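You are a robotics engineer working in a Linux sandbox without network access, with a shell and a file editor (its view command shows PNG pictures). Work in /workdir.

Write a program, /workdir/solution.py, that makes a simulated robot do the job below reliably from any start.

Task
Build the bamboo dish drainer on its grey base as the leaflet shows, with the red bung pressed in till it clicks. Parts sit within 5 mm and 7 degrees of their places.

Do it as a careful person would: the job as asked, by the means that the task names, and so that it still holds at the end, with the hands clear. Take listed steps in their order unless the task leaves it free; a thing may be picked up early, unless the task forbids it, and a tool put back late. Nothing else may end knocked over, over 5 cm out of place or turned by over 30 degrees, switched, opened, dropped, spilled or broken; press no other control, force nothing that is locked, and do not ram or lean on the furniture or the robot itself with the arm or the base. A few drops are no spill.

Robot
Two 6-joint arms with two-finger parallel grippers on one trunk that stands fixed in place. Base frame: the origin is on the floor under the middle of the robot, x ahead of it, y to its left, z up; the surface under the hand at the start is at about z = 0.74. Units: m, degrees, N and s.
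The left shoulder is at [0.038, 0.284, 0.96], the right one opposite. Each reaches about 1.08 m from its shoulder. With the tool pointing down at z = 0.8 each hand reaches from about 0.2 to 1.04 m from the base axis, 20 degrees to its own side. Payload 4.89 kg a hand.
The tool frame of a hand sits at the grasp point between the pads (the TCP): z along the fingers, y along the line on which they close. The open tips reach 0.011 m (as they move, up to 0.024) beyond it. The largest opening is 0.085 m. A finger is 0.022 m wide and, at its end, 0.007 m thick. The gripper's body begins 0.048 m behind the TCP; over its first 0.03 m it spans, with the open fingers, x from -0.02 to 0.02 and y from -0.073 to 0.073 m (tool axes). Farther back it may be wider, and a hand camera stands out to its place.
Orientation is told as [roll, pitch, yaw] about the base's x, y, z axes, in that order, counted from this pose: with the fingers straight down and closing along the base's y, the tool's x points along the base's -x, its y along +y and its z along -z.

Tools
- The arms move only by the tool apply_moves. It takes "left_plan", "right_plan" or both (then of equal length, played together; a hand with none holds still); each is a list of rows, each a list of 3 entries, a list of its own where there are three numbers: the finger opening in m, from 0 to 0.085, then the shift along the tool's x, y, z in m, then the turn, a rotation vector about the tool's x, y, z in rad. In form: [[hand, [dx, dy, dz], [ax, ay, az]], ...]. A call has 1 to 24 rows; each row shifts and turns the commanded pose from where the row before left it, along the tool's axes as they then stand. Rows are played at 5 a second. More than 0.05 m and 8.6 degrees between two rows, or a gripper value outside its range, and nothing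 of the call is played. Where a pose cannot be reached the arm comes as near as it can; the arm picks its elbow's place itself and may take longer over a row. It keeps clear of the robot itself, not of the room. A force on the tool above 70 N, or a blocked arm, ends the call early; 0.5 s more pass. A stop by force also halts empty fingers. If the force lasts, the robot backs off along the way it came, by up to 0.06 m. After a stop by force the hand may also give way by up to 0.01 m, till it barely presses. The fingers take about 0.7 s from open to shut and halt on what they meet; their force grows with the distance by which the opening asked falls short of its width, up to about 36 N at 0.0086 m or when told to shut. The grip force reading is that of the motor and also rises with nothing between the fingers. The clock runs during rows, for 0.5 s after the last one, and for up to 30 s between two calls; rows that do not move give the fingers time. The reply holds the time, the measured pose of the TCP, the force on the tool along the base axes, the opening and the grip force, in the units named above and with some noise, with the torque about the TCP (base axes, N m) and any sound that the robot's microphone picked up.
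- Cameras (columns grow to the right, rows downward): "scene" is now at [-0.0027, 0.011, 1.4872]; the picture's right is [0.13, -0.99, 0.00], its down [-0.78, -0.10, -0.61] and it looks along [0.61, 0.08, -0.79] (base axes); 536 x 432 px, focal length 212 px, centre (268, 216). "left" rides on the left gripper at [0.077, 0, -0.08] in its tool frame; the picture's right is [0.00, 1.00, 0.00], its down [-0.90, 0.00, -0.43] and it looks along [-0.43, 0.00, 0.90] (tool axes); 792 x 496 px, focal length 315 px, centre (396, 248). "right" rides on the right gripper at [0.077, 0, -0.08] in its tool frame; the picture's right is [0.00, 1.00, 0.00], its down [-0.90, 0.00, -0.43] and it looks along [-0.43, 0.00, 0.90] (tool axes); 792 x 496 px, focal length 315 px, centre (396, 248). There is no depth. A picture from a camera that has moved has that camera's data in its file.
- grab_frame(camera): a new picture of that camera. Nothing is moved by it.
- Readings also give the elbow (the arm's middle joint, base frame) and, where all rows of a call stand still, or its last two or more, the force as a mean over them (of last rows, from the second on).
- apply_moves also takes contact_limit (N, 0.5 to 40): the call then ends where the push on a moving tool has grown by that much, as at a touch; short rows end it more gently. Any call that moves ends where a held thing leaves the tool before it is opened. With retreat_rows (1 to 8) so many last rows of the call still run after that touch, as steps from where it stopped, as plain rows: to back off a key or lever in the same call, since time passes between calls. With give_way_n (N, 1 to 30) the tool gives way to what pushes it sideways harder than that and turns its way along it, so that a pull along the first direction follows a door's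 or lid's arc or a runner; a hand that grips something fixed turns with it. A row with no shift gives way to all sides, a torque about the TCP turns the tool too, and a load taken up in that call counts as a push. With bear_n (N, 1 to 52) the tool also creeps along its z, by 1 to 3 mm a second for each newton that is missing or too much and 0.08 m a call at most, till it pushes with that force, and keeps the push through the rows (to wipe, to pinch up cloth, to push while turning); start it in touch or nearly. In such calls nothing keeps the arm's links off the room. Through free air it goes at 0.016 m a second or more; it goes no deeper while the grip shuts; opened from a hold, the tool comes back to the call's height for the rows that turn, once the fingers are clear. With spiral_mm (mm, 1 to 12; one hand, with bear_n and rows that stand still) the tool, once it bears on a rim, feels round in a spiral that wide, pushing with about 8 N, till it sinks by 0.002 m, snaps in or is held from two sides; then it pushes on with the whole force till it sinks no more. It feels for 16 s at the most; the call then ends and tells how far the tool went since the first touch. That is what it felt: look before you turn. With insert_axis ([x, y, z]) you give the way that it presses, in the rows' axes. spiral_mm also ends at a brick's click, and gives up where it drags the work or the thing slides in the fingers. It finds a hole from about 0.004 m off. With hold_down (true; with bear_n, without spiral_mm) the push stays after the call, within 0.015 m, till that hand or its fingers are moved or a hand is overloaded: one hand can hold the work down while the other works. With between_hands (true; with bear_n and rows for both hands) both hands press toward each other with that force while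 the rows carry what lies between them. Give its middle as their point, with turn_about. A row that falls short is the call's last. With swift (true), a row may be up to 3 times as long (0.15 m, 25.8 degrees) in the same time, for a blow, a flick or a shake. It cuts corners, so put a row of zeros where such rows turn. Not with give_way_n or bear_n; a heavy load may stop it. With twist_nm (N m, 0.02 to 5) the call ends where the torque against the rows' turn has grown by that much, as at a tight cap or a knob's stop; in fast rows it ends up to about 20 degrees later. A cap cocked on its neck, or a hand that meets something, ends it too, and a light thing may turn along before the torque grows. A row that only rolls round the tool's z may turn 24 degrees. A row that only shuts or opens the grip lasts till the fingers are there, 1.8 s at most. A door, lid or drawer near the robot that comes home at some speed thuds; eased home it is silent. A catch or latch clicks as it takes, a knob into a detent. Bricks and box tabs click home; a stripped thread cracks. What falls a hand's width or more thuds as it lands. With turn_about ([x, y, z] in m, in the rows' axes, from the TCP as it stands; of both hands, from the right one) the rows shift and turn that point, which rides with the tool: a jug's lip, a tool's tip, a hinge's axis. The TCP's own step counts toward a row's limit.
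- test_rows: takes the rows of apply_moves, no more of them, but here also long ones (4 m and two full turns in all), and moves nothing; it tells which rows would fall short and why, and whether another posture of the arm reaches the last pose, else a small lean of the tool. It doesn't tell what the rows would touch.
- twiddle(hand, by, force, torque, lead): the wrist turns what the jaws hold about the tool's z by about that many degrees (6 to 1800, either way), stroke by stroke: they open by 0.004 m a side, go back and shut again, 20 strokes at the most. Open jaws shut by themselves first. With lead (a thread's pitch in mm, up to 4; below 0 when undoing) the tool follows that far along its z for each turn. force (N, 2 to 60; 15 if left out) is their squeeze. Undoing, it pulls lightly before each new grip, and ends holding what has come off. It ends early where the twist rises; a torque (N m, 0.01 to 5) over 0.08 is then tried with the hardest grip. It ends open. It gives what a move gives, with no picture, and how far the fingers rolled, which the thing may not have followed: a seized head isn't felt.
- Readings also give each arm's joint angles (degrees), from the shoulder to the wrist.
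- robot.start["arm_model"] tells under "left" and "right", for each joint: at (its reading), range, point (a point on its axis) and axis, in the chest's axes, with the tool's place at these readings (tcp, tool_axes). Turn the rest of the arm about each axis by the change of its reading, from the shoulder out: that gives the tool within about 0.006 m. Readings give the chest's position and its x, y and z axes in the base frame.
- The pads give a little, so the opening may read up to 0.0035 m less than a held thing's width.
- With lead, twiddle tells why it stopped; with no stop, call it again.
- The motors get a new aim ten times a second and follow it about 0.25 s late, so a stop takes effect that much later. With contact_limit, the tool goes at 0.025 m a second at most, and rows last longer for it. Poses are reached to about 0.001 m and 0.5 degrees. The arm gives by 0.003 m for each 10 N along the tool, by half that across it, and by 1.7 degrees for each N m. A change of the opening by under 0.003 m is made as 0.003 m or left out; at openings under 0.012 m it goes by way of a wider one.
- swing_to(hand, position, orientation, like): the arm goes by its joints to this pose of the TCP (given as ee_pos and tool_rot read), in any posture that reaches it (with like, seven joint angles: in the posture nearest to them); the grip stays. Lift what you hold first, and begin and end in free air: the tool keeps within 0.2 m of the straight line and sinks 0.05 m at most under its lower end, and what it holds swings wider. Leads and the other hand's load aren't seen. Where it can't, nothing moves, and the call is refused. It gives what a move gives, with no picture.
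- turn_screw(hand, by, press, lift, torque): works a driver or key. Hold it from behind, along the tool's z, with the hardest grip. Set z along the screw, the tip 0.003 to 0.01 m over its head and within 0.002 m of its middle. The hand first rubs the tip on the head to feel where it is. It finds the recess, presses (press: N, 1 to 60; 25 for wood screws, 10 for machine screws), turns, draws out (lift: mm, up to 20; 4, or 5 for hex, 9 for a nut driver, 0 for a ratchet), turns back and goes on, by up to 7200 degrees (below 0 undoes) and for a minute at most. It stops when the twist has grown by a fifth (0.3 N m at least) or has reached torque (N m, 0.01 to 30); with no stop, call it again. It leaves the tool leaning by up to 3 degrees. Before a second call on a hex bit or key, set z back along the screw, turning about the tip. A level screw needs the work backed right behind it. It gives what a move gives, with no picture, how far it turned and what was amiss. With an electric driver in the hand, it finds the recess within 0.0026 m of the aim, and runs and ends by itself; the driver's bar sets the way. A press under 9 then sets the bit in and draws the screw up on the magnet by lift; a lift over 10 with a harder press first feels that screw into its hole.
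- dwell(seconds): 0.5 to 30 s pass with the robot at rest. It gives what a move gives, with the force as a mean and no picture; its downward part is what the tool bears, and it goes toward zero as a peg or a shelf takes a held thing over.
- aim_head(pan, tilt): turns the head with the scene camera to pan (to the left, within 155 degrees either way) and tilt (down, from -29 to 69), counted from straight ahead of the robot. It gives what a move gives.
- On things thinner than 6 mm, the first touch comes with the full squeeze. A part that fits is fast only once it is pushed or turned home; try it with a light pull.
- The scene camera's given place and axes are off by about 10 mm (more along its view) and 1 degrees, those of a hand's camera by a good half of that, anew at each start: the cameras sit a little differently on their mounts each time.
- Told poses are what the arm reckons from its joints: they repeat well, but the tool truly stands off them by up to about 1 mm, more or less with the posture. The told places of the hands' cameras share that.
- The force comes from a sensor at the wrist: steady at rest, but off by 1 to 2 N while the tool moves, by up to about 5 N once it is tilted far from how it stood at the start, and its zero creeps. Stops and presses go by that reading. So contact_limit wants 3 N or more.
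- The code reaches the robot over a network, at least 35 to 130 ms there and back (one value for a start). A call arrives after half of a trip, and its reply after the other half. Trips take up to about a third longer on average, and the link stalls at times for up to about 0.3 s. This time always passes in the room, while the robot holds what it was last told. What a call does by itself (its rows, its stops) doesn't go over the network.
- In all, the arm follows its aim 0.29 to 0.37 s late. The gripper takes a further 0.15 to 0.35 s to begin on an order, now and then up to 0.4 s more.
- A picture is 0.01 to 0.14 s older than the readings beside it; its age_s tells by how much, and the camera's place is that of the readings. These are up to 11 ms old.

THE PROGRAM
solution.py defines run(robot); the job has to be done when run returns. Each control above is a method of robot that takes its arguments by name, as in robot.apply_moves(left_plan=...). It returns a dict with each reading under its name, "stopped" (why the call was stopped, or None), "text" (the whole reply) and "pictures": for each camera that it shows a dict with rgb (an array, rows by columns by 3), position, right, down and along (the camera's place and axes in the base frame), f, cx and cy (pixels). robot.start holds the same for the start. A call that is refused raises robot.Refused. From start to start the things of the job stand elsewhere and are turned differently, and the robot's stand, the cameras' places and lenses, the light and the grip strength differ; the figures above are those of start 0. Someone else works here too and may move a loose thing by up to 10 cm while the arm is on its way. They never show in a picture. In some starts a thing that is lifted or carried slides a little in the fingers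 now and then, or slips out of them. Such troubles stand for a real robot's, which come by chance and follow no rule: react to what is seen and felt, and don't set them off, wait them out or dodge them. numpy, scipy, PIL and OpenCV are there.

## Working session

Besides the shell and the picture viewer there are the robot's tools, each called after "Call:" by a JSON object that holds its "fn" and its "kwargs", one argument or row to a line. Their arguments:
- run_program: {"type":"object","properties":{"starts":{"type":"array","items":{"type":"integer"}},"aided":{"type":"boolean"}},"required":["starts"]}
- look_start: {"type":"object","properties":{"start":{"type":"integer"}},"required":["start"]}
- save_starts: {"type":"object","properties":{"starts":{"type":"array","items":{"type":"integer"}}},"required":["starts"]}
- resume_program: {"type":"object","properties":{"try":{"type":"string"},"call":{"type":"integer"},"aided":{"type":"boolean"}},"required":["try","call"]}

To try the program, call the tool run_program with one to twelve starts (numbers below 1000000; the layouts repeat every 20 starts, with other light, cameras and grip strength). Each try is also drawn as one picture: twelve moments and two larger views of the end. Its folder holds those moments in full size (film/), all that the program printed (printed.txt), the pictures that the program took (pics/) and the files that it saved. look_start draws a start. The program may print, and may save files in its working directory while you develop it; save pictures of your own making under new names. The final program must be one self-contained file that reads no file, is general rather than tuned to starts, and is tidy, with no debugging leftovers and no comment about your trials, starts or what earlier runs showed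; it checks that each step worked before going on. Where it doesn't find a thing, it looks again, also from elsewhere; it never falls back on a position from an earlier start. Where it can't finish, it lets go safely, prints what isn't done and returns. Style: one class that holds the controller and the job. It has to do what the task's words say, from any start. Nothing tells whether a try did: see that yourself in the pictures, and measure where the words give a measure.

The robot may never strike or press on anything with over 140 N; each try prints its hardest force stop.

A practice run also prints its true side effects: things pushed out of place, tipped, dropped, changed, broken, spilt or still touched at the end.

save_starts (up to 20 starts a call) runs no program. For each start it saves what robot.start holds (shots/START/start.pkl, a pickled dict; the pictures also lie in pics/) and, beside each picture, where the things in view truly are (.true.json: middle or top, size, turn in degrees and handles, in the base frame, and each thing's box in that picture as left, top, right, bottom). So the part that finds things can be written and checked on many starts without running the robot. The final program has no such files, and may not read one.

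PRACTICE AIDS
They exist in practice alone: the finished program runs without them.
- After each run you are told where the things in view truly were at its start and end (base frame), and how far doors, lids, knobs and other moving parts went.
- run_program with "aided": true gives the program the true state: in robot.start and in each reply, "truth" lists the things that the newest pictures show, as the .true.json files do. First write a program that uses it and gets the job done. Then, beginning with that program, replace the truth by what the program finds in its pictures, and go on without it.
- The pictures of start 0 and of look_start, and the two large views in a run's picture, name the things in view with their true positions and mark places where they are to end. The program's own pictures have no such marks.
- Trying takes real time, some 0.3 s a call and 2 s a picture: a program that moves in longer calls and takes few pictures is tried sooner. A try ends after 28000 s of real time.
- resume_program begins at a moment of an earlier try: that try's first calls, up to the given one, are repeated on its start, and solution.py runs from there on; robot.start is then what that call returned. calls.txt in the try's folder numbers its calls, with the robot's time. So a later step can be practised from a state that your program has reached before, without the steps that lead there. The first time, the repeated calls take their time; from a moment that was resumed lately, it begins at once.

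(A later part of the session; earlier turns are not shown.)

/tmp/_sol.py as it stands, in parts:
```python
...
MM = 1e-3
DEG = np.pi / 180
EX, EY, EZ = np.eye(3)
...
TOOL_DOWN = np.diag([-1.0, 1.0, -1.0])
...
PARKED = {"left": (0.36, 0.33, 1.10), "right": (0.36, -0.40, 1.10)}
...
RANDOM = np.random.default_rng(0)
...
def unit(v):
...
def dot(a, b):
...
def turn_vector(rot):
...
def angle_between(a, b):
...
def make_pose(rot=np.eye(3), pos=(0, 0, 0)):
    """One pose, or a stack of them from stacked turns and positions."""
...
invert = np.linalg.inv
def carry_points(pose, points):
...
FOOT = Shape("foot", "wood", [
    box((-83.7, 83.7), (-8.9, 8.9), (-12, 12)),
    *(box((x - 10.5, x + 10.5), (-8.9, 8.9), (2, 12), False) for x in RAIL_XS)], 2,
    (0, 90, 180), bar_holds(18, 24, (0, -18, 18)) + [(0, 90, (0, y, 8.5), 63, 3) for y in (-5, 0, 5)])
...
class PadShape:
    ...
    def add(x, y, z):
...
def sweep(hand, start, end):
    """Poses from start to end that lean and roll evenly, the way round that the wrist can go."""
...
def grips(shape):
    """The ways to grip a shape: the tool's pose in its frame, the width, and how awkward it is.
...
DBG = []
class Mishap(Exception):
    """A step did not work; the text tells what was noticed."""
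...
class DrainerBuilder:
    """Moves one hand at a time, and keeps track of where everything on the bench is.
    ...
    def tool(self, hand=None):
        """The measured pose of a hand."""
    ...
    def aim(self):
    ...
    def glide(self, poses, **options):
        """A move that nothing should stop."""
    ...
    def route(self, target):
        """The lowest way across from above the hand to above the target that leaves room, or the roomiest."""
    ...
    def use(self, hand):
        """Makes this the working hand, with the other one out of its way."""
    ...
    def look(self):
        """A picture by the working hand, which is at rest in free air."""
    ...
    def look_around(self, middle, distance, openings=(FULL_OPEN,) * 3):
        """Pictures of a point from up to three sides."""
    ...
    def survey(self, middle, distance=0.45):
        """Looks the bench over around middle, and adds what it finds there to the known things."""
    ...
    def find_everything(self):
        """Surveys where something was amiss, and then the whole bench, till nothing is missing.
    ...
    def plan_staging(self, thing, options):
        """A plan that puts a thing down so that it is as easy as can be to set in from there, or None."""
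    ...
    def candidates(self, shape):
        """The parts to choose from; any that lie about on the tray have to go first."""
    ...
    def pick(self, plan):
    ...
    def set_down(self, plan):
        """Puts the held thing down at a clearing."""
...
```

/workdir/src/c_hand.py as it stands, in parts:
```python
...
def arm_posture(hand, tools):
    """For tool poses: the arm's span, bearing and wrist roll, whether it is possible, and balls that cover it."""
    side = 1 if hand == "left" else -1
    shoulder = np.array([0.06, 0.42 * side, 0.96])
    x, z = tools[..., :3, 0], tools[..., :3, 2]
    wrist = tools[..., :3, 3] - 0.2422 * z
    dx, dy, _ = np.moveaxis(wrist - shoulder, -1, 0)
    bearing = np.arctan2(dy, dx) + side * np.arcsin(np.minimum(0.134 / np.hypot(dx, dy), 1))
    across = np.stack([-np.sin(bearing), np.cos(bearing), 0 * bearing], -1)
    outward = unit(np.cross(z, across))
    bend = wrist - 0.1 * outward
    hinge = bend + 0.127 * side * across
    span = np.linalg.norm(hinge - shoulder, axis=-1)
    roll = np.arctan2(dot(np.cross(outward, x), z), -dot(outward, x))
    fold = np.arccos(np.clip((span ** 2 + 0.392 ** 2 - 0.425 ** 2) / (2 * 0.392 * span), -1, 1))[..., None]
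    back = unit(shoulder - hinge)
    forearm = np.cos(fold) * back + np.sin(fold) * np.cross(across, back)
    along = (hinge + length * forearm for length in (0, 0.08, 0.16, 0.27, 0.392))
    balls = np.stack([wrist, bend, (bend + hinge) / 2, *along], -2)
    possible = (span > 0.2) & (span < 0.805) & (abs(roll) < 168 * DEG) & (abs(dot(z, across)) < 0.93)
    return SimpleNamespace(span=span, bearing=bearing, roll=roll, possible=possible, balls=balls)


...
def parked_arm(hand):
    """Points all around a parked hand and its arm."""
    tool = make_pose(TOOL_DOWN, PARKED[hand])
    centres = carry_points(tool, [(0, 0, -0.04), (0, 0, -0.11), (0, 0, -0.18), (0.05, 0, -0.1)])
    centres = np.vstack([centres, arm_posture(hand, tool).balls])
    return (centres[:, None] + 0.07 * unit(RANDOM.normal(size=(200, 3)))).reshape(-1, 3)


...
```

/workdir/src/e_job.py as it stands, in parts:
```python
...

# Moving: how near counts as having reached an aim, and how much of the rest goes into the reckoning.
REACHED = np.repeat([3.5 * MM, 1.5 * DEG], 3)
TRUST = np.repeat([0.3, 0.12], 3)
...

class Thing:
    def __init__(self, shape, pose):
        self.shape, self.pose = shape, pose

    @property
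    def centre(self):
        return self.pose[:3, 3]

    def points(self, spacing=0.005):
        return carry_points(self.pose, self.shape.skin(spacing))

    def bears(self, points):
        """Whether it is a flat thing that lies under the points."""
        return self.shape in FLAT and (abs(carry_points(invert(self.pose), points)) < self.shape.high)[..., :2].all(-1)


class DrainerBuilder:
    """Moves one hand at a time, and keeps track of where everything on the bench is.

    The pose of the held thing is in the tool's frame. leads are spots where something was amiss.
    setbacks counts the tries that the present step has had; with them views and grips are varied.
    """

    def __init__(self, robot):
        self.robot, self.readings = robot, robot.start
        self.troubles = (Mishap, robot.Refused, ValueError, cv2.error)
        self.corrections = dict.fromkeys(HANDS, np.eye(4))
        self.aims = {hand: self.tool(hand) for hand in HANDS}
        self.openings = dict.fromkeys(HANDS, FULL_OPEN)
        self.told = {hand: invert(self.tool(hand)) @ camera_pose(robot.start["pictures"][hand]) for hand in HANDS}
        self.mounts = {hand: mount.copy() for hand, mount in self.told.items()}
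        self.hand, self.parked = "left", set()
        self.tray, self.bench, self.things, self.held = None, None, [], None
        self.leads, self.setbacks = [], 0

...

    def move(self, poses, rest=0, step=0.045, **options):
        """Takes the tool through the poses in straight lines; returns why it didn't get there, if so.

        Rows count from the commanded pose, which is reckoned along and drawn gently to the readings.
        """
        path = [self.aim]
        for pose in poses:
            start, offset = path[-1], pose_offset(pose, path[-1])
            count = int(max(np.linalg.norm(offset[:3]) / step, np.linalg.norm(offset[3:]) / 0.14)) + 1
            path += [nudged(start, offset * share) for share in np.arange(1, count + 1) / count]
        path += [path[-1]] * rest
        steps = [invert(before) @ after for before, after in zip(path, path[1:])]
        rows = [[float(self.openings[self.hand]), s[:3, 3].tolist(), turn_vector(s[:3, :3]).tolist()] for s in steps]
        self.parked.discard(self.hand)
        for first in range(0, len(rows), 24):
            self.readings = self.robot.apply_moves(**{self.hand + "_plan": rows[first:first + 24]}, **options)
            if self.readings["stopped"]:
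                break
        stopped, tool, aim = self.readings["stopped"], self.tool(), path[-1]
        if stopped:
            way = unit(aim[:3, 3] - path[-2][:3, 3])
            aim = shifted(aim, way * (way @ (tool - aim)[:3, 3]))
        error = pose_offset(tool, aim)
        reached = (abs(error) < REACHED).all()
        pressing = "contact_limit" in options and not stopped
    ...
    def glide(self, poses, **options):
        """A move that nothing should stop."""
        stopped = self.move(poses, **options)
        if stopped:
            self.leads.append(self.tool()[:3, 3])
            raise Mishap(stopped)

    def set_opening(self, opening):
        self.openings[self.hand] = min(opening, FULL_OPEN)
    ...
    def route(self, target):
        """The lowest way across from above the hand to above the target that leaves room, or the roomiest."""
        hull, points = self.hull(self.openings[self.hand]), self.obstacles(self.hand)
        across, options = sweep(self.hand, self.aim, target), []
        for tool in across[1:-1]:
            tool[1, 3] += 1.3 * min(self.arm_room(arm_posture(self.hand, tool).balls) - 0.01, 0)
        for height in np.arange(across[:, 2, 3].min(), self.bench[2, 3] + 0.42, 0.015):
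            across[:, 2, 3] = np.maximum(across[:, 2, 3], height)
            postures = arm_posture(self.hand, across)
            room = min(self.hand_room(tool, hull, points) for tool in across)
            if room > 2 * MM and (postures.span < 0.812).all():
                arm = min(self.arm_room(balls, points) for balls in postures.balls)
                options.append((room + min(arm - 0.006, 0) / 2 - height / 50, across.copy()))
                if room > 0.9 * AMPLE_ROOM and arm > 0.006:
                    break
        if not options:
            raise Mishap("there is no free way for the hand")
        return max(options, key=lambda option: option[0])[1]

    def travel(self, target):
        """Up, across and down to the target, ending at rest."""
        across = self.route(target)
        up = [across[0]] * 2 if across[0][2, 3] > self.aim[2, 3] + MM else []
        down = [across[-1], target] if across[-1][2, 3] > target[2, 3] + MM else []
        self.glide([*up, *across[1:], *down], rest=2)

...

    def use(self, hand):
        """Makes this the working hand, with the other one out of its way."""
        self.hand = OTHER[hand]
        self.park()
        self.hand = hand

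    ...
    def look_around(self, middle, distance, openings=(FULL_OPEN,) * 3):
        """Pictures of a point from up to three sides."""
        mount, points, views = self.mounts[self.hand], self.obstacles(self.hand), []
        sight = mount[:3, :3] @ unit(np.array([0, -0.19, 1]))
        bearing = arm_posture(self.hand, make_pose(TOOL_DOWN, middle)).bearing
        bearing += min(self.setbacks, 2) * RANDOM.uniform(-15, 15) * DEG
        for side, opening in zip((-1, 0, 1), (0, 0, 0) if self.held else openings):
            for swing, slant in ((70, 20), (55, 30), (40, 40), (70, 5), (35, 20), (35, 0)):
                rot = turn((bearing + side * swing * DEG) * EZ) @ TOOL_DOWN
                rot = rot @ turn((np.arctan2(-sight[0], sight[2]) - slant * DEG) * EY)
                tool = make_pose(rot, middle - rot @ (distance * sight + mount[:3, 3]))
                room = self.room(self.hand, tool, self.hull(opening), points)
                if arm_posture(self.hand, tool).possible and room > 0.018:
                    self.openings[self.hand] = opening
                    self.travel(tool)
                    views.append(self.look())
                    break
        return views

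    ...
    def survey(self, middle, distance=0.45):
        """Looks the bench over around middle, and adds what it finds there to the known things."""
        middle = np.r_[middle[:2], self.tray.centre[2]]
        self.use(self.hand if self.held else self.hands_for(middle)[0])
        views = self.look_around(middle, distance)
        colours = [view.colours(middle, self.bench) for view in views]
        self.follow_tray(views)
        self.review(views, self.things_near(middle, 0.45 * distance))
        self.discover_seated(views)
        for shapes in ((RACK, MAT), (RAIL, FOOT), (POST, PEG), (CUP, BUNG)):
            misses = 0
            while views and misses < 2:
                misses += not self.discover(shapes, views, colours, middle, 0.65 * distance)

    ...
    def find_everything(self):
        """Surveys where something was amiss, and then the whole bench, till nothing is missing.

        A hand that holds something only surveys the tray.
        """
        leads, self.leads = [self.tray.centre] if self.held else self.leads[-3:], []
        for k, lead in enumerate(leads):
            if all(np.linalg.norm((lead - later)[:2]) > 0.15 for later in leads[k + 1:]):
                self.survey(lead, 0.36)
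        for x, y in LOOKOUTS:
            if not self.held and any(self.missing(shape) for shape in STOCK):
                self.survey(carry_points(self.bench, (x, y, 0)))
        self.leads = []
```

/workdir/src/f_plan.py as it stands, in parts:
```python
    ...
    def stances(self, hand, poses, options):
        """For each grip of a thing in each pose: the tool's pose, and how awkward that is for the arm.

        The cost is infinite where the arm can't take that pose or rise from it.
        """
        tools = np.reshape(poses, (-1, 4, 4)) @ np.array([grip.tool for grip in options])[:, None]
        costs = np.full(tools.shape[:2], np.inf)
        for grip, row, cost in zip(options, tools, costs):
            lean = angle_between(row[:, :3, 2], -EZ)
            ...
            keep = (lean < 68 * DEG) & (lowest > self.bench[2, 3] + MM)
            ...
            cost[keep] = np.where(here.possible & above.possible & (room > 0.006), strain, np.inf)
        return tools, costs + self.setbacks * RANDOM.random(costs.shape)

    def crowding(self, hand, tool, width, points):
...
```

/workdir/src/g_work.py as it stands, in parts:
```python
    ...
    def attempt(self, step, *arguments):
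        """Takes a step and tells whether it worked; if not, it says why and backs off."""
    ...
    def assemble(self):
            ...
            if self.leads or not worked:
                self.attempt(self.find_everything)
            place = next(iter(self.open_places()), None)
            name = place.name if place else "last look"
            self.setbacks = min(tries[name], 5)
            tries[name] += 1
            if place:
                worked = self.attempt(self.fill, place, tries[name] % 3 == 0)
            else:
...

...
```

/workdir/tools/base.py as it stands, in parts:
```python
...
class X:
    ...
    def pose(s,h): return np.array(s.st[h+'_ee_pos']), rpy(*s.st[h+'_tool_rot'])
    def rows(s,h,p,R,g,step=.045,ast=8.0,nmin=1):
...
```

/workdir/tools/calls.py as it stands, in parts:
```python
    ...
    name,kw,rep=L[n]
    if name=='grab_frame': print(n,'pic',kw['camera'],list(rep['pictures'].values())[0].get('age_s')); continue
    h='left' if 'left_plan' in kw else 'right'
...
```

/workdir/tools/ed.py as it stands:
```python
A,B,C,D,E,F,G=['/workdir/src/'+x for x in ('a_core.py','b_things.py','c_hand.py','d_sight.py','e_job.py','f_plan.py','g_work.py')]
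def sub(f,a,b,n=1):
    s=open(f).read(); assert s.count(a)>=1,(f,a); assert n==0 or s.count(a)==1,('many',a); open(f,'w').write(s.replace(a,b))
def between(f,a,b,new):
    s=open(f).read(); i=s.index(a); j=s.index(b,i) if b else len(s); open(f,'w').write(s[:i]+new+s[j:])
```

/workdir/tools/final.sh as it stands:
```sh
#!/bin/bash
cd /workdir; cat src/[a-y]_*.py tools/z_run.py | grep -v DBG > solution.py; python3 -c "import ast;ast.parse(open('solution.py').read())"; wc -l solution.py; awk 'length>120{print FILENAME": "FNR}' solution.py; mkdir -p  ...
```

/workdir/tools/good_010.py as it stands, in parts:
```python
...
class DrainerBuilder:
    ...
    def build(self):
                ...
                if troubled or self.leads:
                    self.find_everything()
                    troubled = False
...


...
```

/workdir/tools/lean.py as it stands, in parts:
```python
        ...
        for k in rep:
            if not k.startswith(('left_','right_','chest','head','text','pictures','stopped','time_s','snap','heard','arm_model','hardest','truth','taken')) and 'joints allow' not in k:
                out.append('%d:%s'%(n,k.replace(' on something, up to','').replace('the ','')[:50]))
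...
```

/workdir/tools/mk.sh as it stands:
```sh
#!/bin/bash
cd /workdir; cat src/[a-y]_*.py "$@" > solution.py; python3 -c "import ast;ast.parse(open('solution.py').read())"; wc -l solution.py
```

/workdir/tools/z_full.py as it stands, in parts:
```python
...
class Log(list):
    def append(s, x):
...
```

```bash
cd /workdir && python3 - <<'E'
exec(open('tools/ed.py').read())
sub(C,"""    possible = (span > 0.2) & (span < 0.805) & (abs(roll) < 168 * DEG) & (abs(dot(z, across)) < 0.93)
""","""    possible = ((span > 0.2) & (span < 0.805) & (np.hypot(dx, dy) > 0.225)
                & (abs(roll) < 168 * DEG) & (abs(dot(z, across)) < 0.93))
""")
sub(C,"0.07 * unit(RANDOM.normal(size=(200, 3)))","0.095 * unit(RANDOM.normal(size=(200, 3)))")
sub(E,'''class Thing:
''','''class NoWay(Mishap):
    """The hand can't get to its aim, and hasn't set out."""


class Thing:
''')
sub(E,"""    setbacks counts the tries that the present step has had; with them views and grips are varied.
""","""    setbacks counts the tries that the present step has had; with them views and grips are varied,
    and the tool poses in shunned, which a hand has failed to get to, are avoided.
""")
sub(E,"self.leads, self.setbacks = [], 0","self.leads, self.setbacks, self.shunned = [], 0, collections.defaultdict(list)")
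sub(E,'''    def move(self, poses, rest=0''','''    def rows(self, path):
        """The robot's argument for taking the working hand along the poses of a path."""
        steps = [invert(before) @ after for before, after in zip(path, path[1:])]
        opening = float(self.openings[self.hand])
        return {self.hand + "_plan": [[opening, s[:3, 3].tolist(), turn_vector(s[:3, :3]).tolist()] for s in steps]}

    def move(self, poses, rest=0''')
between(E,"        steps = [invert(before) @ after for before, after in zip(path, path[1:])]\n        rows =","        self.parked.discard","")
sub(E,"""        for first in range(0, len(rows), 24):
            self.readings = self.robot.apply_moves(**{self.hand + "_plan": rows[first:first + 24]}, **options)
""","""        for first in range(0, len(path) - 1, MOST_ROWS):
            self.readings = self.robot.apply_moves(**self.rows(path[first:first + MOST_ROWS + 1]), **options)
""")
sub(E,"""# Moving: how near counts as having reached an aim, and how much of the rest goes into the reckoning.
""","""# Moving: the rows of one call, how near counts as having reached an aim, and how much of the rest is reckoned in.
MOST_ROWS = 24
""")
sub(E,"""            self.leads.append(self.tool()[:3, 3])
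            raise Mishap(stopped)
""","""            self.leads.append(self.tool()[:3, 3])
            self.shunned[self.hand].append(poses[-1])
            raise Mishap(stopped)
""")
sub(E,'''raise Mishap("there is no free way for the hand")''','''raise NoWay("there is no free way for the hand")''')
between(E,"    def travel(self, target):","    def use(self",'''    def way_to(self, target):
        """The poses up, across and down to the target."""
        across = self.route(target)
        up = [across[0]] * 2 if across[0][2, 3] > self.aim[2, 3] + MM else []
        down = [across[-1], target] if across[-1][2, 3] > target[2, 3] + MM else []
        return [*up, *across[1:], *down]

    def travel(self, target):
        """Goes to the target and comes to rest, if the robot says that the arm can go that way."""
        way = self.way_to(target)
        some = way[::-1][::len(way) // MOST_ROWS + 1][::-1]
        if "fall short" in self.robot.test_rows(**self.rows([self.aim, *some]))["text"]:
            self.shunned[self.hand].append(target)
            raise NoWay("the arm can't go that way")
        self.glide(way, rest=2)

    def park(self):
        """Takes the hand to its parking place; straight up and back while nothing is known of the bench."""
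        if self.hand not in self.parked:
            target = make_pose(TOOL_DOWN, PARKED[self.hand])
            self.glide(self.way_to(target) if self.things else sweep(self.hand, self.aim, target), rest=2)
            self.parked.add(self.hand)

''')
sub(E,"""                    self.travel(tool)
                    views.append(self.look())
                    break
""","""                    with contextlib.suppress(NoWay):
                        self.travel(tool)
                        views.append(self.look())
                        break
""")
sub(E,"""        views = self.look_around(middle, distance)
        colours""","""        views = self.look_around(middle, distance)
        if not views:
            raise NoWay("the hand finds no place to look from")
        colours""")
sub(E,"while views and misses < 2:","while misses < 2:")
sub(E,"                self.survey(lead, 0.36)","                self.attempt(self.survey, lead, 0.36)")
sub(E,"                self.survey(carry_points(self.bench, (x, y, 0)))","                self.attempt(self.survey, carry_points(self.bench, (x, y, 0)))")
sub(G,"                self.attempt(self.find_everything)","                self.find_everything()")
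sub(F,"""        return tools, costs + self.setbacks * RANDOM.random(costs.shape)
""","""        for pose in self.shunned[hand]:
            costs += 10 * (abs(tools - pose)[..., :2, :] < (0.4, 0.4, 0.4, 0.04)).all((2, 3))
        return tools, costs + self.setbacks * RANDOM.random(costs.shape)
""")
sub(G,"""            self.setbacks = min(tries[name], 5)
""","""            self.setbacks = min(tries[name], 5)
            if not self.setbacks:
                self.shunned.clear()
""")
E
grep -n "def attempt" -A12 src/g_work.py; tools/final.sh; rm finals/$(ls finals | tail -1)
```

```text
177:    def attempt(self, step, *arguments):
178-        """Takes a step and tells whether it worked; if not, it says why and backs off."""
179-        try:
180-            step(*arguments)
181-        except self.troubles as mishap:
182-            print("Trouble:", mishap)
183-            DBG.append(("TROUBLE", str(mishap)))
184-            self.back_off()
185-            return False
186-        return True
187-
188-    def open_places(self):
189-        return [place for place in PLACES if not self.occupant(place)]
1767 solution.py
```

```bash
cd /workdir && sed -i "s/    if name=='grab_frame': print/    if name=='test_rows': print(n,'test',rep['text'][:150]); continue\n    if name=='grab_frame': print/" tools/calls.py && sed -i "s/'truth','taken'/'truth','taken','every row'/" tools/lean.py && cat tools/z_stop.py && cat > tools/z_flip.py <<'E'

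_fill, _outlook = DrainerBuilder.fill, DrainerBuilder.outlook
def fill2(self, place, anew):
    if place and place.name == 'foot 2' and not getattr(self, 'flipped', 0) and not self.held:
        t = self.candidates(FOOT)[0]
        if t.pose[2, 2] < -0.9: self.flipped = 1; DBG.append(('FLIPPED',))
        else:
            DrainerBuilder.outlook = lambda s, shape, poses: 40 * angle_between(poses[:, :3, 2], -EZ)
            plan = self.plan_staging(t, grips(FOOT)); DrainerBuilder.outlook = _outlook
            DBG.append(("plan", plan)); self.pick(plan); self.set_down(plan); return
    _fill(self, place, anew)
DrainerBuilder.fill = fill2
E
tools/mk.sh tools/z_dev.py tools/z_full.py tools/z_flip.py tools/z_stop.py
```

```text
_fill = DrainerBuilder.fill
def fill(self, place, anew):
    if place and place.name == STOP_AT: raise SystemExit
    _fill(self, place, anew)
DrainerBuilder.fill = fill
STOP_AT = 'far peg 1'
1841 solution.py
```

Call:
{"fn": "run_program", "kwargs": {
  "starts": [409,400,404,417]
}}

```text
start 409: the program ran to its end; ended at 92 s after 41 calls; force stops 0; side effects: none; picture: runs/027_start409/film.png
truly, at the start (base frame, m): notched drainer foot middle [0.48, 0.317, 0.76], turned -90.0 degrees; drilled drainer rail middle [0.5, 0.421, 0.761], turned 0.0 degrees; notched drainer foot middle [0.48, 0.265, 0.76], turned -90.0 degrees; drilled drainer rail middle [0.5, 0.369, 0.761], turned 0.0 degrees; plate peg middle [0.607, -0.306, 0.799], turned -85.0 degrees; plate peg middle [0.612, -0.356, 0.799], turned -85.0 degrees; plate peg middle [0.555, -0.261, 0.799], turned -85.0 degrees; plate peg middle [0.559, -0.31, 0.799], turned -85.0 degrees; plate peg middle [0.564, -0.36, 0.799], turned -85.0 degrees;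 tall glass post middle [0.603, -0.257, 0.823], turned -85.0 degrees; plate peg middle [0.568, -0.41, 0.799], turned -85.0 degrees; plate peg middle [0.507, -0.265, 0.799], turned -85.0 degrees; plate peg middle [0.512, -0.314, 0.799], turned -85.0 degrees; plate peg middle [0.516, -0.364, 0.799], turned -85.0 degrees; plate peg middle [0.52, -0.414, 0.799], turned -85.0 degrees; tall glass post middle [0.616, -0.406, 0.823], turned -85.0 degrees
truly, at the end (base frame, m): notched drainer foot middle [0.48, 0.317, 0.76], turned -90.0 degrees; drilled drainer rail middle [0.5, 0.421, 0.761], turned 0.0 degrees; notched drainer foot middle [0.48, 0.265, 0.76], turned -90.0 degrees; drilled drainer rail middle [0.5, 0.369, 0.761], turned 0.0 degrees; plate peg middle [0.607, -0.306, 0.799], turned -85.0 degrees; plate peg middle [0.612, -0.356, 0.799], turned -85.0 degrees; plate peg middle [0.555, -0.261, 0.799], turned -85.0 degrees; plate peg middle [0.559, -0.31, 0.799], turned -85.0 degrees; plate peg middle [0.564, -0.36, 0.799], turned -85.0 degrees; tall glass post middle [0.603, -0.257, 0.823], turned -85.0 degrees; plate peg middle [0.568, -0.41, 0.799], turned -85.0 degrees; plate peg middle [0.507, -0.265, 0.799], turned -85.0 degrees; plate peg middle [0.512, -0.314, 0.799], turned -85.0 degrees; plate peg middle [0.516, -0.364, 0.799], turned -85.0 degrees; plate peg middle [0.52, -0.414, 0.799], turned -85.0 degrees; tall glass post middle [0.616, -0.406, 0.823], turned -85.0 degrees
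Traceback (most recent call last):
  File "solution.py", line 1819, in run
    try: job.build()
         ~~~~~~~~~^^
  File "solution.py", line 1773, in build
    self.assemble()
    ~~~~~~~~~~~~~^^
  File "solution.py", line 1748, in assemble
    worked = self.attempt(self.fill, place, tries[name] % 3 == 0)
  File "solution.py", line 1724, in attempt
    step(*arguments)
    ~~~~^^^^^^^^^^^^
  File "solution.py", line 1839, in fill
    _fill(self, place, anew)
    ~~~~~^^^^^^^^^^^^^^^^^^^
  File "solution.py", line 1833, in fill2
    _fill(self, place, anew)
    ~~~~~^^^^^^^^^^^^^^^^^^^
  File "solution.py", line 1833, in fill2
    _fill(self, place, anew)
    ~~~~~^^^^^^^^^^^^^^^^^^^
  File "solution.py", line 1833, in fill2
    _fill(self, place, anew)
    ~~~~~^^^^^^^^^^^^^^^^^^^
RecursionError: maximum recursion depth exceeded
calls 41 t 91.7

start 400: the program ran to its end; ended at 90 s after 41 calls; force stops 0; side effects: none; picture: runs/027_start400/film.png
truly, at the start (base frame, m): notched drainer foot middle [0.58, 0.417, 0.76], turned -90.0 degrees; drilled drainer rail middle [0.6, 0.521, 0.761], turned 0.0 degrees; notched drainer foot middle [0.58, 0.365, 0.76], turned -90.0 degrees; drilled drainer rail middle [0.6, 0.469, 0.761], turned 0.0 degrees; plate peg middle [0.705, -0.202, 0.799], turned -90.0 degrees; plate peg middle [0.705, -0.252, 0.799], turned -90.0 degrees; plate peg middle [0.657, -0.152, 0.799], turned -90.0 degrees; plate peg middle [0.657, -0.202, 0.799], turned -90.0 degrees; plate peg middle [0.657, -0.252, 0.799], turned -90.0 degrees; tall glass post middle [0.705, -0.152, 0.823], turned -90.0 degrees; plate peg middle [0.657, -0.302, 0.799], turned -90.0 degrees; plate peg middle [0.609, -0.152, 0.799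], turned -90.0 degrees; plate peg middle [0.609, -0.202, 0.799], turned -90.0 degrees; plate peg middle [0.609, -0.252, 0.799], turned -90.0 degrees; plate peg middle [0.609, -0.302, 0.799], turned -90.0 degrees; tall glass post middle [0.705, -0.302, 0.823], turned -90.0 degrees
truly, at the end (base frame, m): notched drainer foot middle [0.58, 0.417, 0.76], turned -90.0 degrees; drilled drainer rail middle [0.6, 0.521, 0.761], turned 0.0 degrees; notched drainer foot middle [0.58, 0.365, 0.76], turned -90.0 degrees; drilled drainer rail middle [0.6, 0.469, 0.761], turned 0.0 degrees; plate peg middle [0.705, -0.202, 0.799], turned -90.0 degrees; plate peg middle [0.705, -0.252, 0.799], turned -90.0 degrees; plate peg middle [0.657, -0.152, 0.799], turned -90.0 degrees; plate peg middle [0.657, -0.202, 0.799], turned -90.0 degrees; plate peg middle [0.657, -0.252, 0.799], turned -90.0 degrees; tall glass post middle [0.705, -0.152, 0.823], turned -90.0 degrees; plate peg middle [0.657, -0.302, 0.799], turned -90.0 degrees; plate peg middle [0.609, -0.152, 0.799], turned -90.0 degrees; plate peg middle [0.609, -0.202, 0.799], turned -90.0 degrees; plate peg middle [0.609, -0.252, 0.799], turned -90.0 degrees; plate peg middle [0.609, -0.302, 0.799], turned -90.0 degrees; tall glass post middle [0.705, -0.302, 0.823], turned -90.0 degrees
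Traceback (most recent call last):
  File "solution.py", line 1819, in run
    try: job.build()
         ~~~~~~~~~^^
  File "solution.py", line 1773, in build
    self.assemble()
    ~~~~~~~~~~~~~^^
  File "solution.py", line 1748, in assemble
    worked = self.attempt(self.fill, place, tries[name] % 3 == 0)
  File "solution.py", line 1724, in attempt
    step(*arguments)
    ~~~~^^^^^^^^^^^^
  File "solution.py", line 1839, in fill
    _fill(self, place, anew)
    ~~~~~^^^^^^^^^^^^^^^^^^^
  File "solution.py", line 1833, in fill2
    _fill(self, place, anew)
    ~~~~~^^^^^^^^^^^^^^^^^^^
  File "solution.py", line 1833, in fill2
    _fill(self, place, anew)
    ~~~~~^^^^^^^^^^^^^^^^^^^
  File "solution.py", line 1833, in fill2
    _fill(self, place, anew)
    ~~~~~^^^^^^^^^^^^^^^^^^^
RecursionError: maximum recursion depth exceeded
calls 41 t 90.4

start 404: the program ran to its end; ended at 93 s after 41 calls; force stops 0; side effects: none; picture: runs/027_start404/film.png
truly, at the start (base frame, m): notched drainer foot middle [0.53, 0.317, 0.76], turned -90.0 degrees; drilled drainer rail middle [0.55, 0.421, 0.761], turned 0.0 degrees; notched drainer foot middle [0.53, 0.265, 0.76], turned -90.0 degrees; drilled drainer rail middle [0.55, 0.369, 0.761], turned 0.0 degrees; plate peg middle [0.659, -0.293, 0.799], turned -89.0 degrees; plate peg middle [0.66, -0.343, 0.799], turned -89.0 degrees; plate peg middle [0.61, -0.244, 0.799], turned -89.0 degrees; plate peg middle [0.611, -0.294, 0.799], turned -89.0 degrees; plate peg middle [0.612, -0.344, 0.799], turned -89.0 degrees; tall glass post middle [0.658, -0.243, 0.823], turned -89.0 degrees; plate peg middle [0.612, -0.394, 0.799], turned -89.0 degrees; plate peg middle [0.562, -0.245, 0.799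], turned -89.0 degrees; plate peg middle [0.563, -0.295, 0.799], turned -89.0 degrees; plate peg middle [0.564, -0.345, 0.799], turned -89.0 degrees; plate peg middle [0.564, -0.395, 0.799], turned -89.0 degrees; tall glass post middle [0.66, -0.393, 0.823], turned -89.0 degrees
truly, at the end (base frame, m): notched drainer foot middle [0.53, 0.317, 0.76], turned -90.0 degrees; drilled drainer rail middle [0.55, 0.421, 0.761], turned 0.0 degrees; notched drainer foot middle [0.53, 0.265, 0.76], turned -90.0 degrees; drilled drainer rail middle [0.55, 0.369, 0.761], turned 0.0 degrees; plate peg middle [0.659, -0.293, 0.799], turned -89.0 degrees; plate peg middle [0.66, -0.343, 0.799], turned -89.0 degrees; plate peg middle [0.61, -0.244, 0.799], turned -89.0 degrees; plate peg middle [0.611, -0.294, 0.799], turned -89.0 degrees; plate peg middle [0.612, -0.344, 0.799], turned -89.0 degrees; tall glass post middle [0.658, -0.243, 0.823], turned -89.0 degrees; plate peg middle [0.612, -0.394, 0.799], turned -89.0 degrees; plate peg middle [0.562, -0.245, 0.799], turned -89.0 degrees; plate peg middle [0.563, -0.295, 0.799], turned -89.0 degrees; plate peg middle [0.564, -0.345, 0.799], turned -89.0 degrees; plate peg middle [0.564, -0.395, 0.799], turned -89.0 degrees; tall glass post middle [0.66, -0.393, 0.823], turned -89.0 degrees
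Traceback (most recent call last):
  File "solution.py", line 1819, in run
    try: job.build()
         ~~~~~~~~~^^
  File "solution.py", line 1773, in build
    self.assemble()
    ~~~~~~~~~~~~~^^
  File "solution.py", line 1748, in assemble
    worked = self.attempt(self.fill, place, tries[name] % 3 == 0)
  File "solution.py", line 1724, in attempt
    step(*arguments)
    ~~~~^^^^^^^^^^^^
  File "solution.py", line 1839, in fill
    _fill(self, place, anew)
    ~~~~~^^^^^^^^^^^^^^^^^^^
  File "solution.py", line 1833, in fill2
    _fill(self, place, anew)
    ~~~~~^^^^^^^^^^^^^^^^^^^
  File "solution.py", line 1833, in fill2
    _fill(self, place, anew)
    ~~~~~^^^^^^^^^^^^^^^^^^^
  File "solution.py", line 1833, in fill2
    _fill(self, place, anew)
    ~~~~~^^^^^^^^^^^^^^^^^^^
RecursionError: maximum recursion depth exceeded
calls 41 t 93.0

start 417: the program ran to its end; ended at 92 s after 41 calls; force stops 0; side effects: none; picture: runs/027_start417/film.png
truly, at the start (base frame, m): notched drainer foot middle [0.68, 0.417, 0.76], turned -90.0 degrees; drilled drainer rail middle [0.7, 0.521, 0.761], turned 0.0 degrees; notched drainer foot middle [0.699, 0.582, 0.749], turned 88.0 degrees; drilled drainer rail middle [0.7, 0.469, 0.761], turned 0.0 degrees; plate peg middle [0.805, -0.202, 0.799], turned -90.0 degrees; plate peg middle [0.805, -0.252, 0.799], turned -90.0 degrees; plate peg middle [0.757, -0.152, 0.799], turned -90.0 degrees; plate peg middle [0.757, -0.202, 0.799], turned -90.0 degrees; plate peg middle [0.757, -0.252, 0.799], turned -90.0 degrees; tall glass post middle [0.805, -0.152, 0.823], turned -90.0 degrees; plate peg middle [0.757, -0.302, 0.799], turned -90.0 degrees; plate peg middle [0.709, -0.152, 0.799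], turned -90.0 degrees; plate peg middle [0.709, -0.202, 0.799], turned -90.0 degrees; plate peg middle [0.709, -0.252, 0.799], turned -90.0 degrees; plate peg middle [0.709, -0.302, 0.799], turned -90.0 degrees; tall glass post middle [0.805, -0.302, 0.823], turned -90.0 degrees
truly, at the end (base frame, m): notched drainer foot middle [0.68, 0.417, 0.76], turned -90.0 degrees; drilled drainer rail middle [0.7, 0.521, 0.761], turned 0.0 degrees; notched drainer foot middle [0.699, 0.582, 0.749], turned 88.0 degrees; drilled drainer rail middle [0.7, 0.469, 0.761], turned 0.0 degrees; plate peg middle [0.805, -0.202, 0.799], turned -90.0 degrees; plate peg middle [0.805, -0.252, 0.799], turned -90.0 degrees; plate peg middle [0.757, -0.152, 0.799], turned -90.0 degrees; plate peg middle [0.757, -0.202, 0.799], turned -90.0 degrees; plate peg middle [0.757, -0.252, 0.799], turned -90.0 degrees; tall glass post middle [0.805, -0.152, 0.823], turned -90.0 degrees; plate peg middle [0.757, -0.302, 0.799], turned -90.0 degrees; plate peg middle [0.709, -0.152, 0.799], turned -90.0 degrees; plate peg middle [0.709, -0.202, 0.799], turned -90.0 degrees; plate peg middle [0.709, -0.252, 0.799], turned -90.0 degrees; plate peg middle [0.709, -0.302, 0.799], turned -90.0 degrees; tall glass post middle [0.805, -0.302, 0.823], turned -90.0 degrees
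Traceback (most recent call last):
  File "solution.py", line 1819, in run
    try: job.build()
         ~~~~~~~~~^^
  File "solution.py", line 1773, in build
    self.assemble()
    ~~~~~~~~~~~~~^^
  File "solution.py", line 1748, in assemble
    worked = self.attempt(self.fill, place, tries[name] % 3 == 0)
  File "solution.py", line 1724, in attempt
    step(*arguments)
    ~~~~^^^^^^^^^^^^
  File "solution.py", line 1839, in fill
    _fill(self, place, anew)
    ~~~~~^^^^^^^^^^^^^^^^^^^
  File "solution.py", line 1833, in fill2
    _fill(self, place, anew)
    ~~~~~^^^^^^^^^^^^^^^^^^^
  File "solution.py", line 1833, in fill2
    _fill(self, place, anew)
    ~~~~~^^^^^^^^^^^^^^^^^^^
  File "solution.py", line 1833, in fill2
    _fill(self, place, anew)
    ~~~~~^^^^^^^^^^^^^^^^^^^
RecursionError: maximum recursion depth exceeded
calls 41 t 92.4
```

```bash
cd /workdir && sed -i 's/_fill\b/_fill0/g' tools/z_flip.py && tools/mk.sh tools/z_dev.py tools/z_full.py tools/z_flip.py tools/z_stop.py && tail -24 solution.py | head -14
```

```text
1841 solution.py
    DBG = Log(); DBG.f = open('dbg.txt', 'w'); DBG.r = r; DBG.job = job
    try: job.build()
    except Exception: traceback.print_exc()
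    print('calls', r.n, 't', job.readings['time_s'])
    pickle.dump(([(t.shape.name, t.pose) for t in job.things], job.mounts, job.bench), open('state.pkl', 'wb'))

_fill0, _outlook = DrainerBuilder.fill, DrainerBuilder.outlook
def fill2(self, place, anew):
    if place and place.name == 'foot 2' and not getattr(self, 'flipped', 0) and not self.held:
        t = self.candidates(FOOT)[0]
        if t.pose[2, 2] < -0.9: self.flipped = 1; DBG.append(('FLIPPED',))
        else:
            DrainerBuilder.outlook = lambda s, shape, poses: 40 * angle_between(poses[:, :3, 2], -EZ)
            plan = self.plan_staging(t, grips(FOOT)); DrainerBuilder.outlook = _outlook
```

Call:
{"fn": "run_program", "kwargs": {
  "starts": [409,400,404]
}}

```text
start 409: the program ran to its end; ended at 987 s after 396 calls; force stops 0; side effects: none; picture: runs/028_start409/film.png
truly, at the start (base frame, m): notched drainer foot middle [0.48, 0.317, 0.76], turned -90.0 degrees; drilled drainer rail middle [0.5, 0.421, 0.761], turned 0.0 degrees; notched drainer foot middle [0.48, 0.265, 0.76], turned -90.0 degrees; drilled drainer rail middle [0.5, 0.369, 0.761], turned 0.0 degrees; plate peg middle [0.607, -0.306, 0.799], turned -85.0 degrees; plate peg middle [0.612, -0.356, 0.799], turned -85.0 degrees; plate peg middle [0.555, -0.261, 0.799], turned -85.0 degrees; plate peg middle [0.559, -0.31, 0.799], turned -85.0 degrees; plate peg middle [0.564, -0.36, 0.799], turned -85.0 degrees; tall glass post middle [0.603, -0.257, 0.823], turned -85.0 degrees; plate peg middle [0.568, -0.41, 0.799], turned -85.0 degrees; plate peg middle [0.507, -0.265, 0.799], turned -85.0 degrees; plate peg middle [0.512, -0.314, 0.799], turned -85.0 degrees; plate peg middle [0.516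, -0.364, 0.799], turned -85.0 degrees; plate peg middle [0.52, -0.414, 0.799], turned -85.0 degrees; tall glass post middle [0.616, -0.406, 0.823], turned -85.0 degrees
truly, at the end (base frame, m): notched drainer foot middle [0.362, 0.003, 0.749], turned 1.0 degrees; drilled drainer rail middle [0.5, 0.421, 0.761], turned 0.0 degrees; notched drainer foot middle [0.53, 0.148, 0.758], turned -90.0 degrees; drilled drainer rail middle [0.5, 0.369, 0.761], turned 0.0 degrees; plate peg middle [0.607, -0.306, 0.799], turned -85.0 degrees; plate peg middle [0.612, -0.356, 0.799], turned -85.0 degrees; plate peg middle [0.555, -0.261, 0.799], turned -85.0 degrees; plate peg middle [0.559, -0.31, 0.799], turned -85.0 degrees; plate peg middle [0.564, -0.36, 0.799], turned -85.0 degrees; tall glass post middle [0.603, -0.257, 0.823], turned -85.0 degrees; plate peg middle [0.568, -0.41, 0.799], turned -85.0 degrees; plate peg middle [0.507, -0.265, 0.799], turned -85.0 degrees; plate peg middle [0.512, -0.314, 0.799], turned -85.0 degrees; plate peg middle [0.516, -0.364, 0.799], turned -85.0 degrees; plate peg middle [0.52, -0.414, 0.799], turned -85.0 degrees; tall glass post middle [0.616, -0.406, 0.823], turned -85.0 degrees
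The bung has clicked home.
Trouble: the foot is no longer where it was
Trouble: the foot is no longer where it was
Not in place: foot 2, far rail, near rail, far peg 1, far peg 2, far peg 3, far peg 4, far peg 5, near peg 1, near peg 2, near peg 3, near peg 4, near peg 5, far post, near post, cup.
calls 396 t 987.3

start 400: the program ran to its end; ended at 1060 s after 471 calls; force stops 0; side effects: none; picture: runs/028_start400/film.png
truly, at the start (base frame, m): notched drainer foot middle [0.58, 0.417, 0.76], turned -90.0 degrees; drilled drainer rail middle [0.6, 0.521, 0.761], turned 0.0 degrees; notched drainer foot middle [0.58, 0.365, 0.76], turned -90.0 degrees; drilled drainer rail middle [0.6, 0.469, 0.761], turned 0.0 degrees; plate peg middle [0.705, -0.202, 0.799], turned -90.0 degrees; plate peg middle [0.705, -0.252, 0.799], turned -90.0 degrees; plate peg middle [0.657, -0.152, 0.799], turned -90.0 degrees; plate peg middle [0.657, -0.202, 0.799], turned -90.0 degrees; plate peg middle [0.657, -0.252, 0.799], turned -90.0 degrees; tall glass post middle [0.705, -0.152, 0.823], turned -90.0 degrees; plate peg middle [0.657, -0.302, 0.799], turned -90.0 degrees; plate peg middle [0.609, -0.152, 0.799], turned -90.0 degrees; plate peg middle [0.609, -0.202, 0.799], turned -90.0 degrees; plate peg middle [0.609, -0.252, 0.799], turned -90.0 degrees; plate peg middle [0.609, -0.302, 0.799], turned -90.0 degrees; tall glass post middle [0.705, -0.302, 0.823], turned -90.0 degrees
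truly, at the end (base frame, m): notched drainer foot middle [0.458, 0.102, 0.749], turned -166.0 degrees; drilled drainer rail middle [0.6, 0.521, 0.761], turned 0.0 degrees; notched drainer foot middle [0.631, 0.248, 0.758], turned -90.0 degrees; drilled drainer rail middle [0.6, 0.469, 0.761], turned 0.0 degrees; plate peg middle [0.705, -0.202, 0.799], turned -90.0 degrees; plate peg middle [0.705, -0.252, 0.799], turned -90.0 degrees; plate peg middle [0.657, -0.152, 0.799], turned -90.0 degrees; plate peg middle [0.657, -0.202, 0.799], turned -90.0 degrees; plate peg middle [0.657, -0.252, 0.799], turned -90.0 degrees; tall glass post middle [0.705, -0.152, 0.823], turned -90.0 degrees; plate peg middle [0.657, -0.302, 0.799], turned -90.0 degrees; plate peg middle [0.609, -0.152, 0.799], turned -90.0 degrees; plate peg middle [0.609, -0.202, 0.799], turned -90.0 degrees; plate peg middle [0.609, -0.252, 0.799], turned -90.0 degrees; plate peg middle [0.609, -0.302, 0.799], turned -90.0 degrees; tall glass post middle [0.705, -0.302, 0.823], turned -90.0 degrees
Trouble: the bung is no longer where it was
The bung has clicked home.
Trouble: the foot is no longer where it was
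Trouble: the foot has left the fingers
Not in place: foot 2, far rail, near rail, far peg 1, far peg 2, far peg 3, far peg 4, far peg 5, near peg 1, near peg 2, near peg 3, near peg 4, near peg 5, far post, near post, cup.
calls 471 t 1060.4

start 404: the program ran to its end; ended at 887 s after 382 calls; force stops 0; side effects: none; picture: runs/028_start404/film.png
truly, at the start (base frame, m): notched drainer foot middle [0.53, 0.317, 0.76], turned -90.0 degrees; drilled drainer rail middle [0.55, 0.421, 0.761], turned 0.0 degrees; notched drainer foot middle [0.53, 0.265, 0.76], turned -90.0 degrees; drilled drainer rail middle [0.55, 0.369, 0.761], turned 0.0 degrees; plate peg middle [0.659, -0.293, 0.799], turned -89.0 degrees; plate peg middle [0.66, -0.343, 0.799], turned -89.0 degrees; plate peg middle [0.61, -0.244, 0.799], turned -89.0 degrees; plate peg middle [0.611, -0.294, 0.799], turned -89.0 degrees; plate peg middle [0.612, -0.344, 0.799], turned -89.0 degrees; tall glass post middle [0.658, -0.243, 0.823], turned -89.0 degrees; plate peg middle [0.612, -0.394, 0.799], turned -89.0 degrees; plate peg middle [0.562, -0.245, 0.799], turned -89.0 degrees; plate peg middle [0.563, -0.295, 0.799], turned -89.0 degrees; plate peg middle [0.564, -0.345, 0.799], turned -89.0 degrees; plate peg middle [0.564, -0.395, 0.799], turned -89.0 degrees; tall glass post middle [0.66, -0.393, 0.823], turned -89.0 degrees
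truly, at the end (base frame, m): notched drainer foot middle [0.58, -0.062, 0.758], turned 90.0 degrees; drilled drainer rail middle [0.539, 0.043, 0.768], turned -90.0 degrees; notched drainer foot middle [0.58, 0.148, 0.758], turned -90.0 degrees; drilled drainer rail middle [0.622, 0.043, 0.763], turned -90.0 degrees; plate peg middle [0.659, -0.293, 0.799], turned -89.0 degrees; plate peg middle [0.66, -0.343, 0.799], turned -89.0 degrees; plate peg middle [0.61, -0.244, 0.799], turned -89.0 degrees; plate peg middle [0.611, -0.294, 0.799], turned -89.0 degrees; plate peg middle [0.612, -0.344, 0.799], turned -89.0 degrees; tall glass post middle [0.658, -0.243, 0.823], turned -89.0 degrees; plate peg middle [0.612, -0.394, 0.799], turned -89.0 degrees; plate peg middle [0.562, -0.245, 0.799], turned -89.0 degrees; plate peg middle [0.563, -0.295, 0.799], turned -89.0 degrees; plate peg middle [0.564, -0.345, 0.799], turned -89.0 degrees; plate peg middle [0.564, -0.395, 0.799], turned -89.0 degrees; tall glass post middle [0.66, -0.393, 0.823], turned -89.0 degrees
The bung has clicked home.
Trouble: the foot has left the fingers
Trouble: the foot is no longer where it was
Trouble: the rail has left the fingers
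Trouble: the near rail doesn't sit in its place
```

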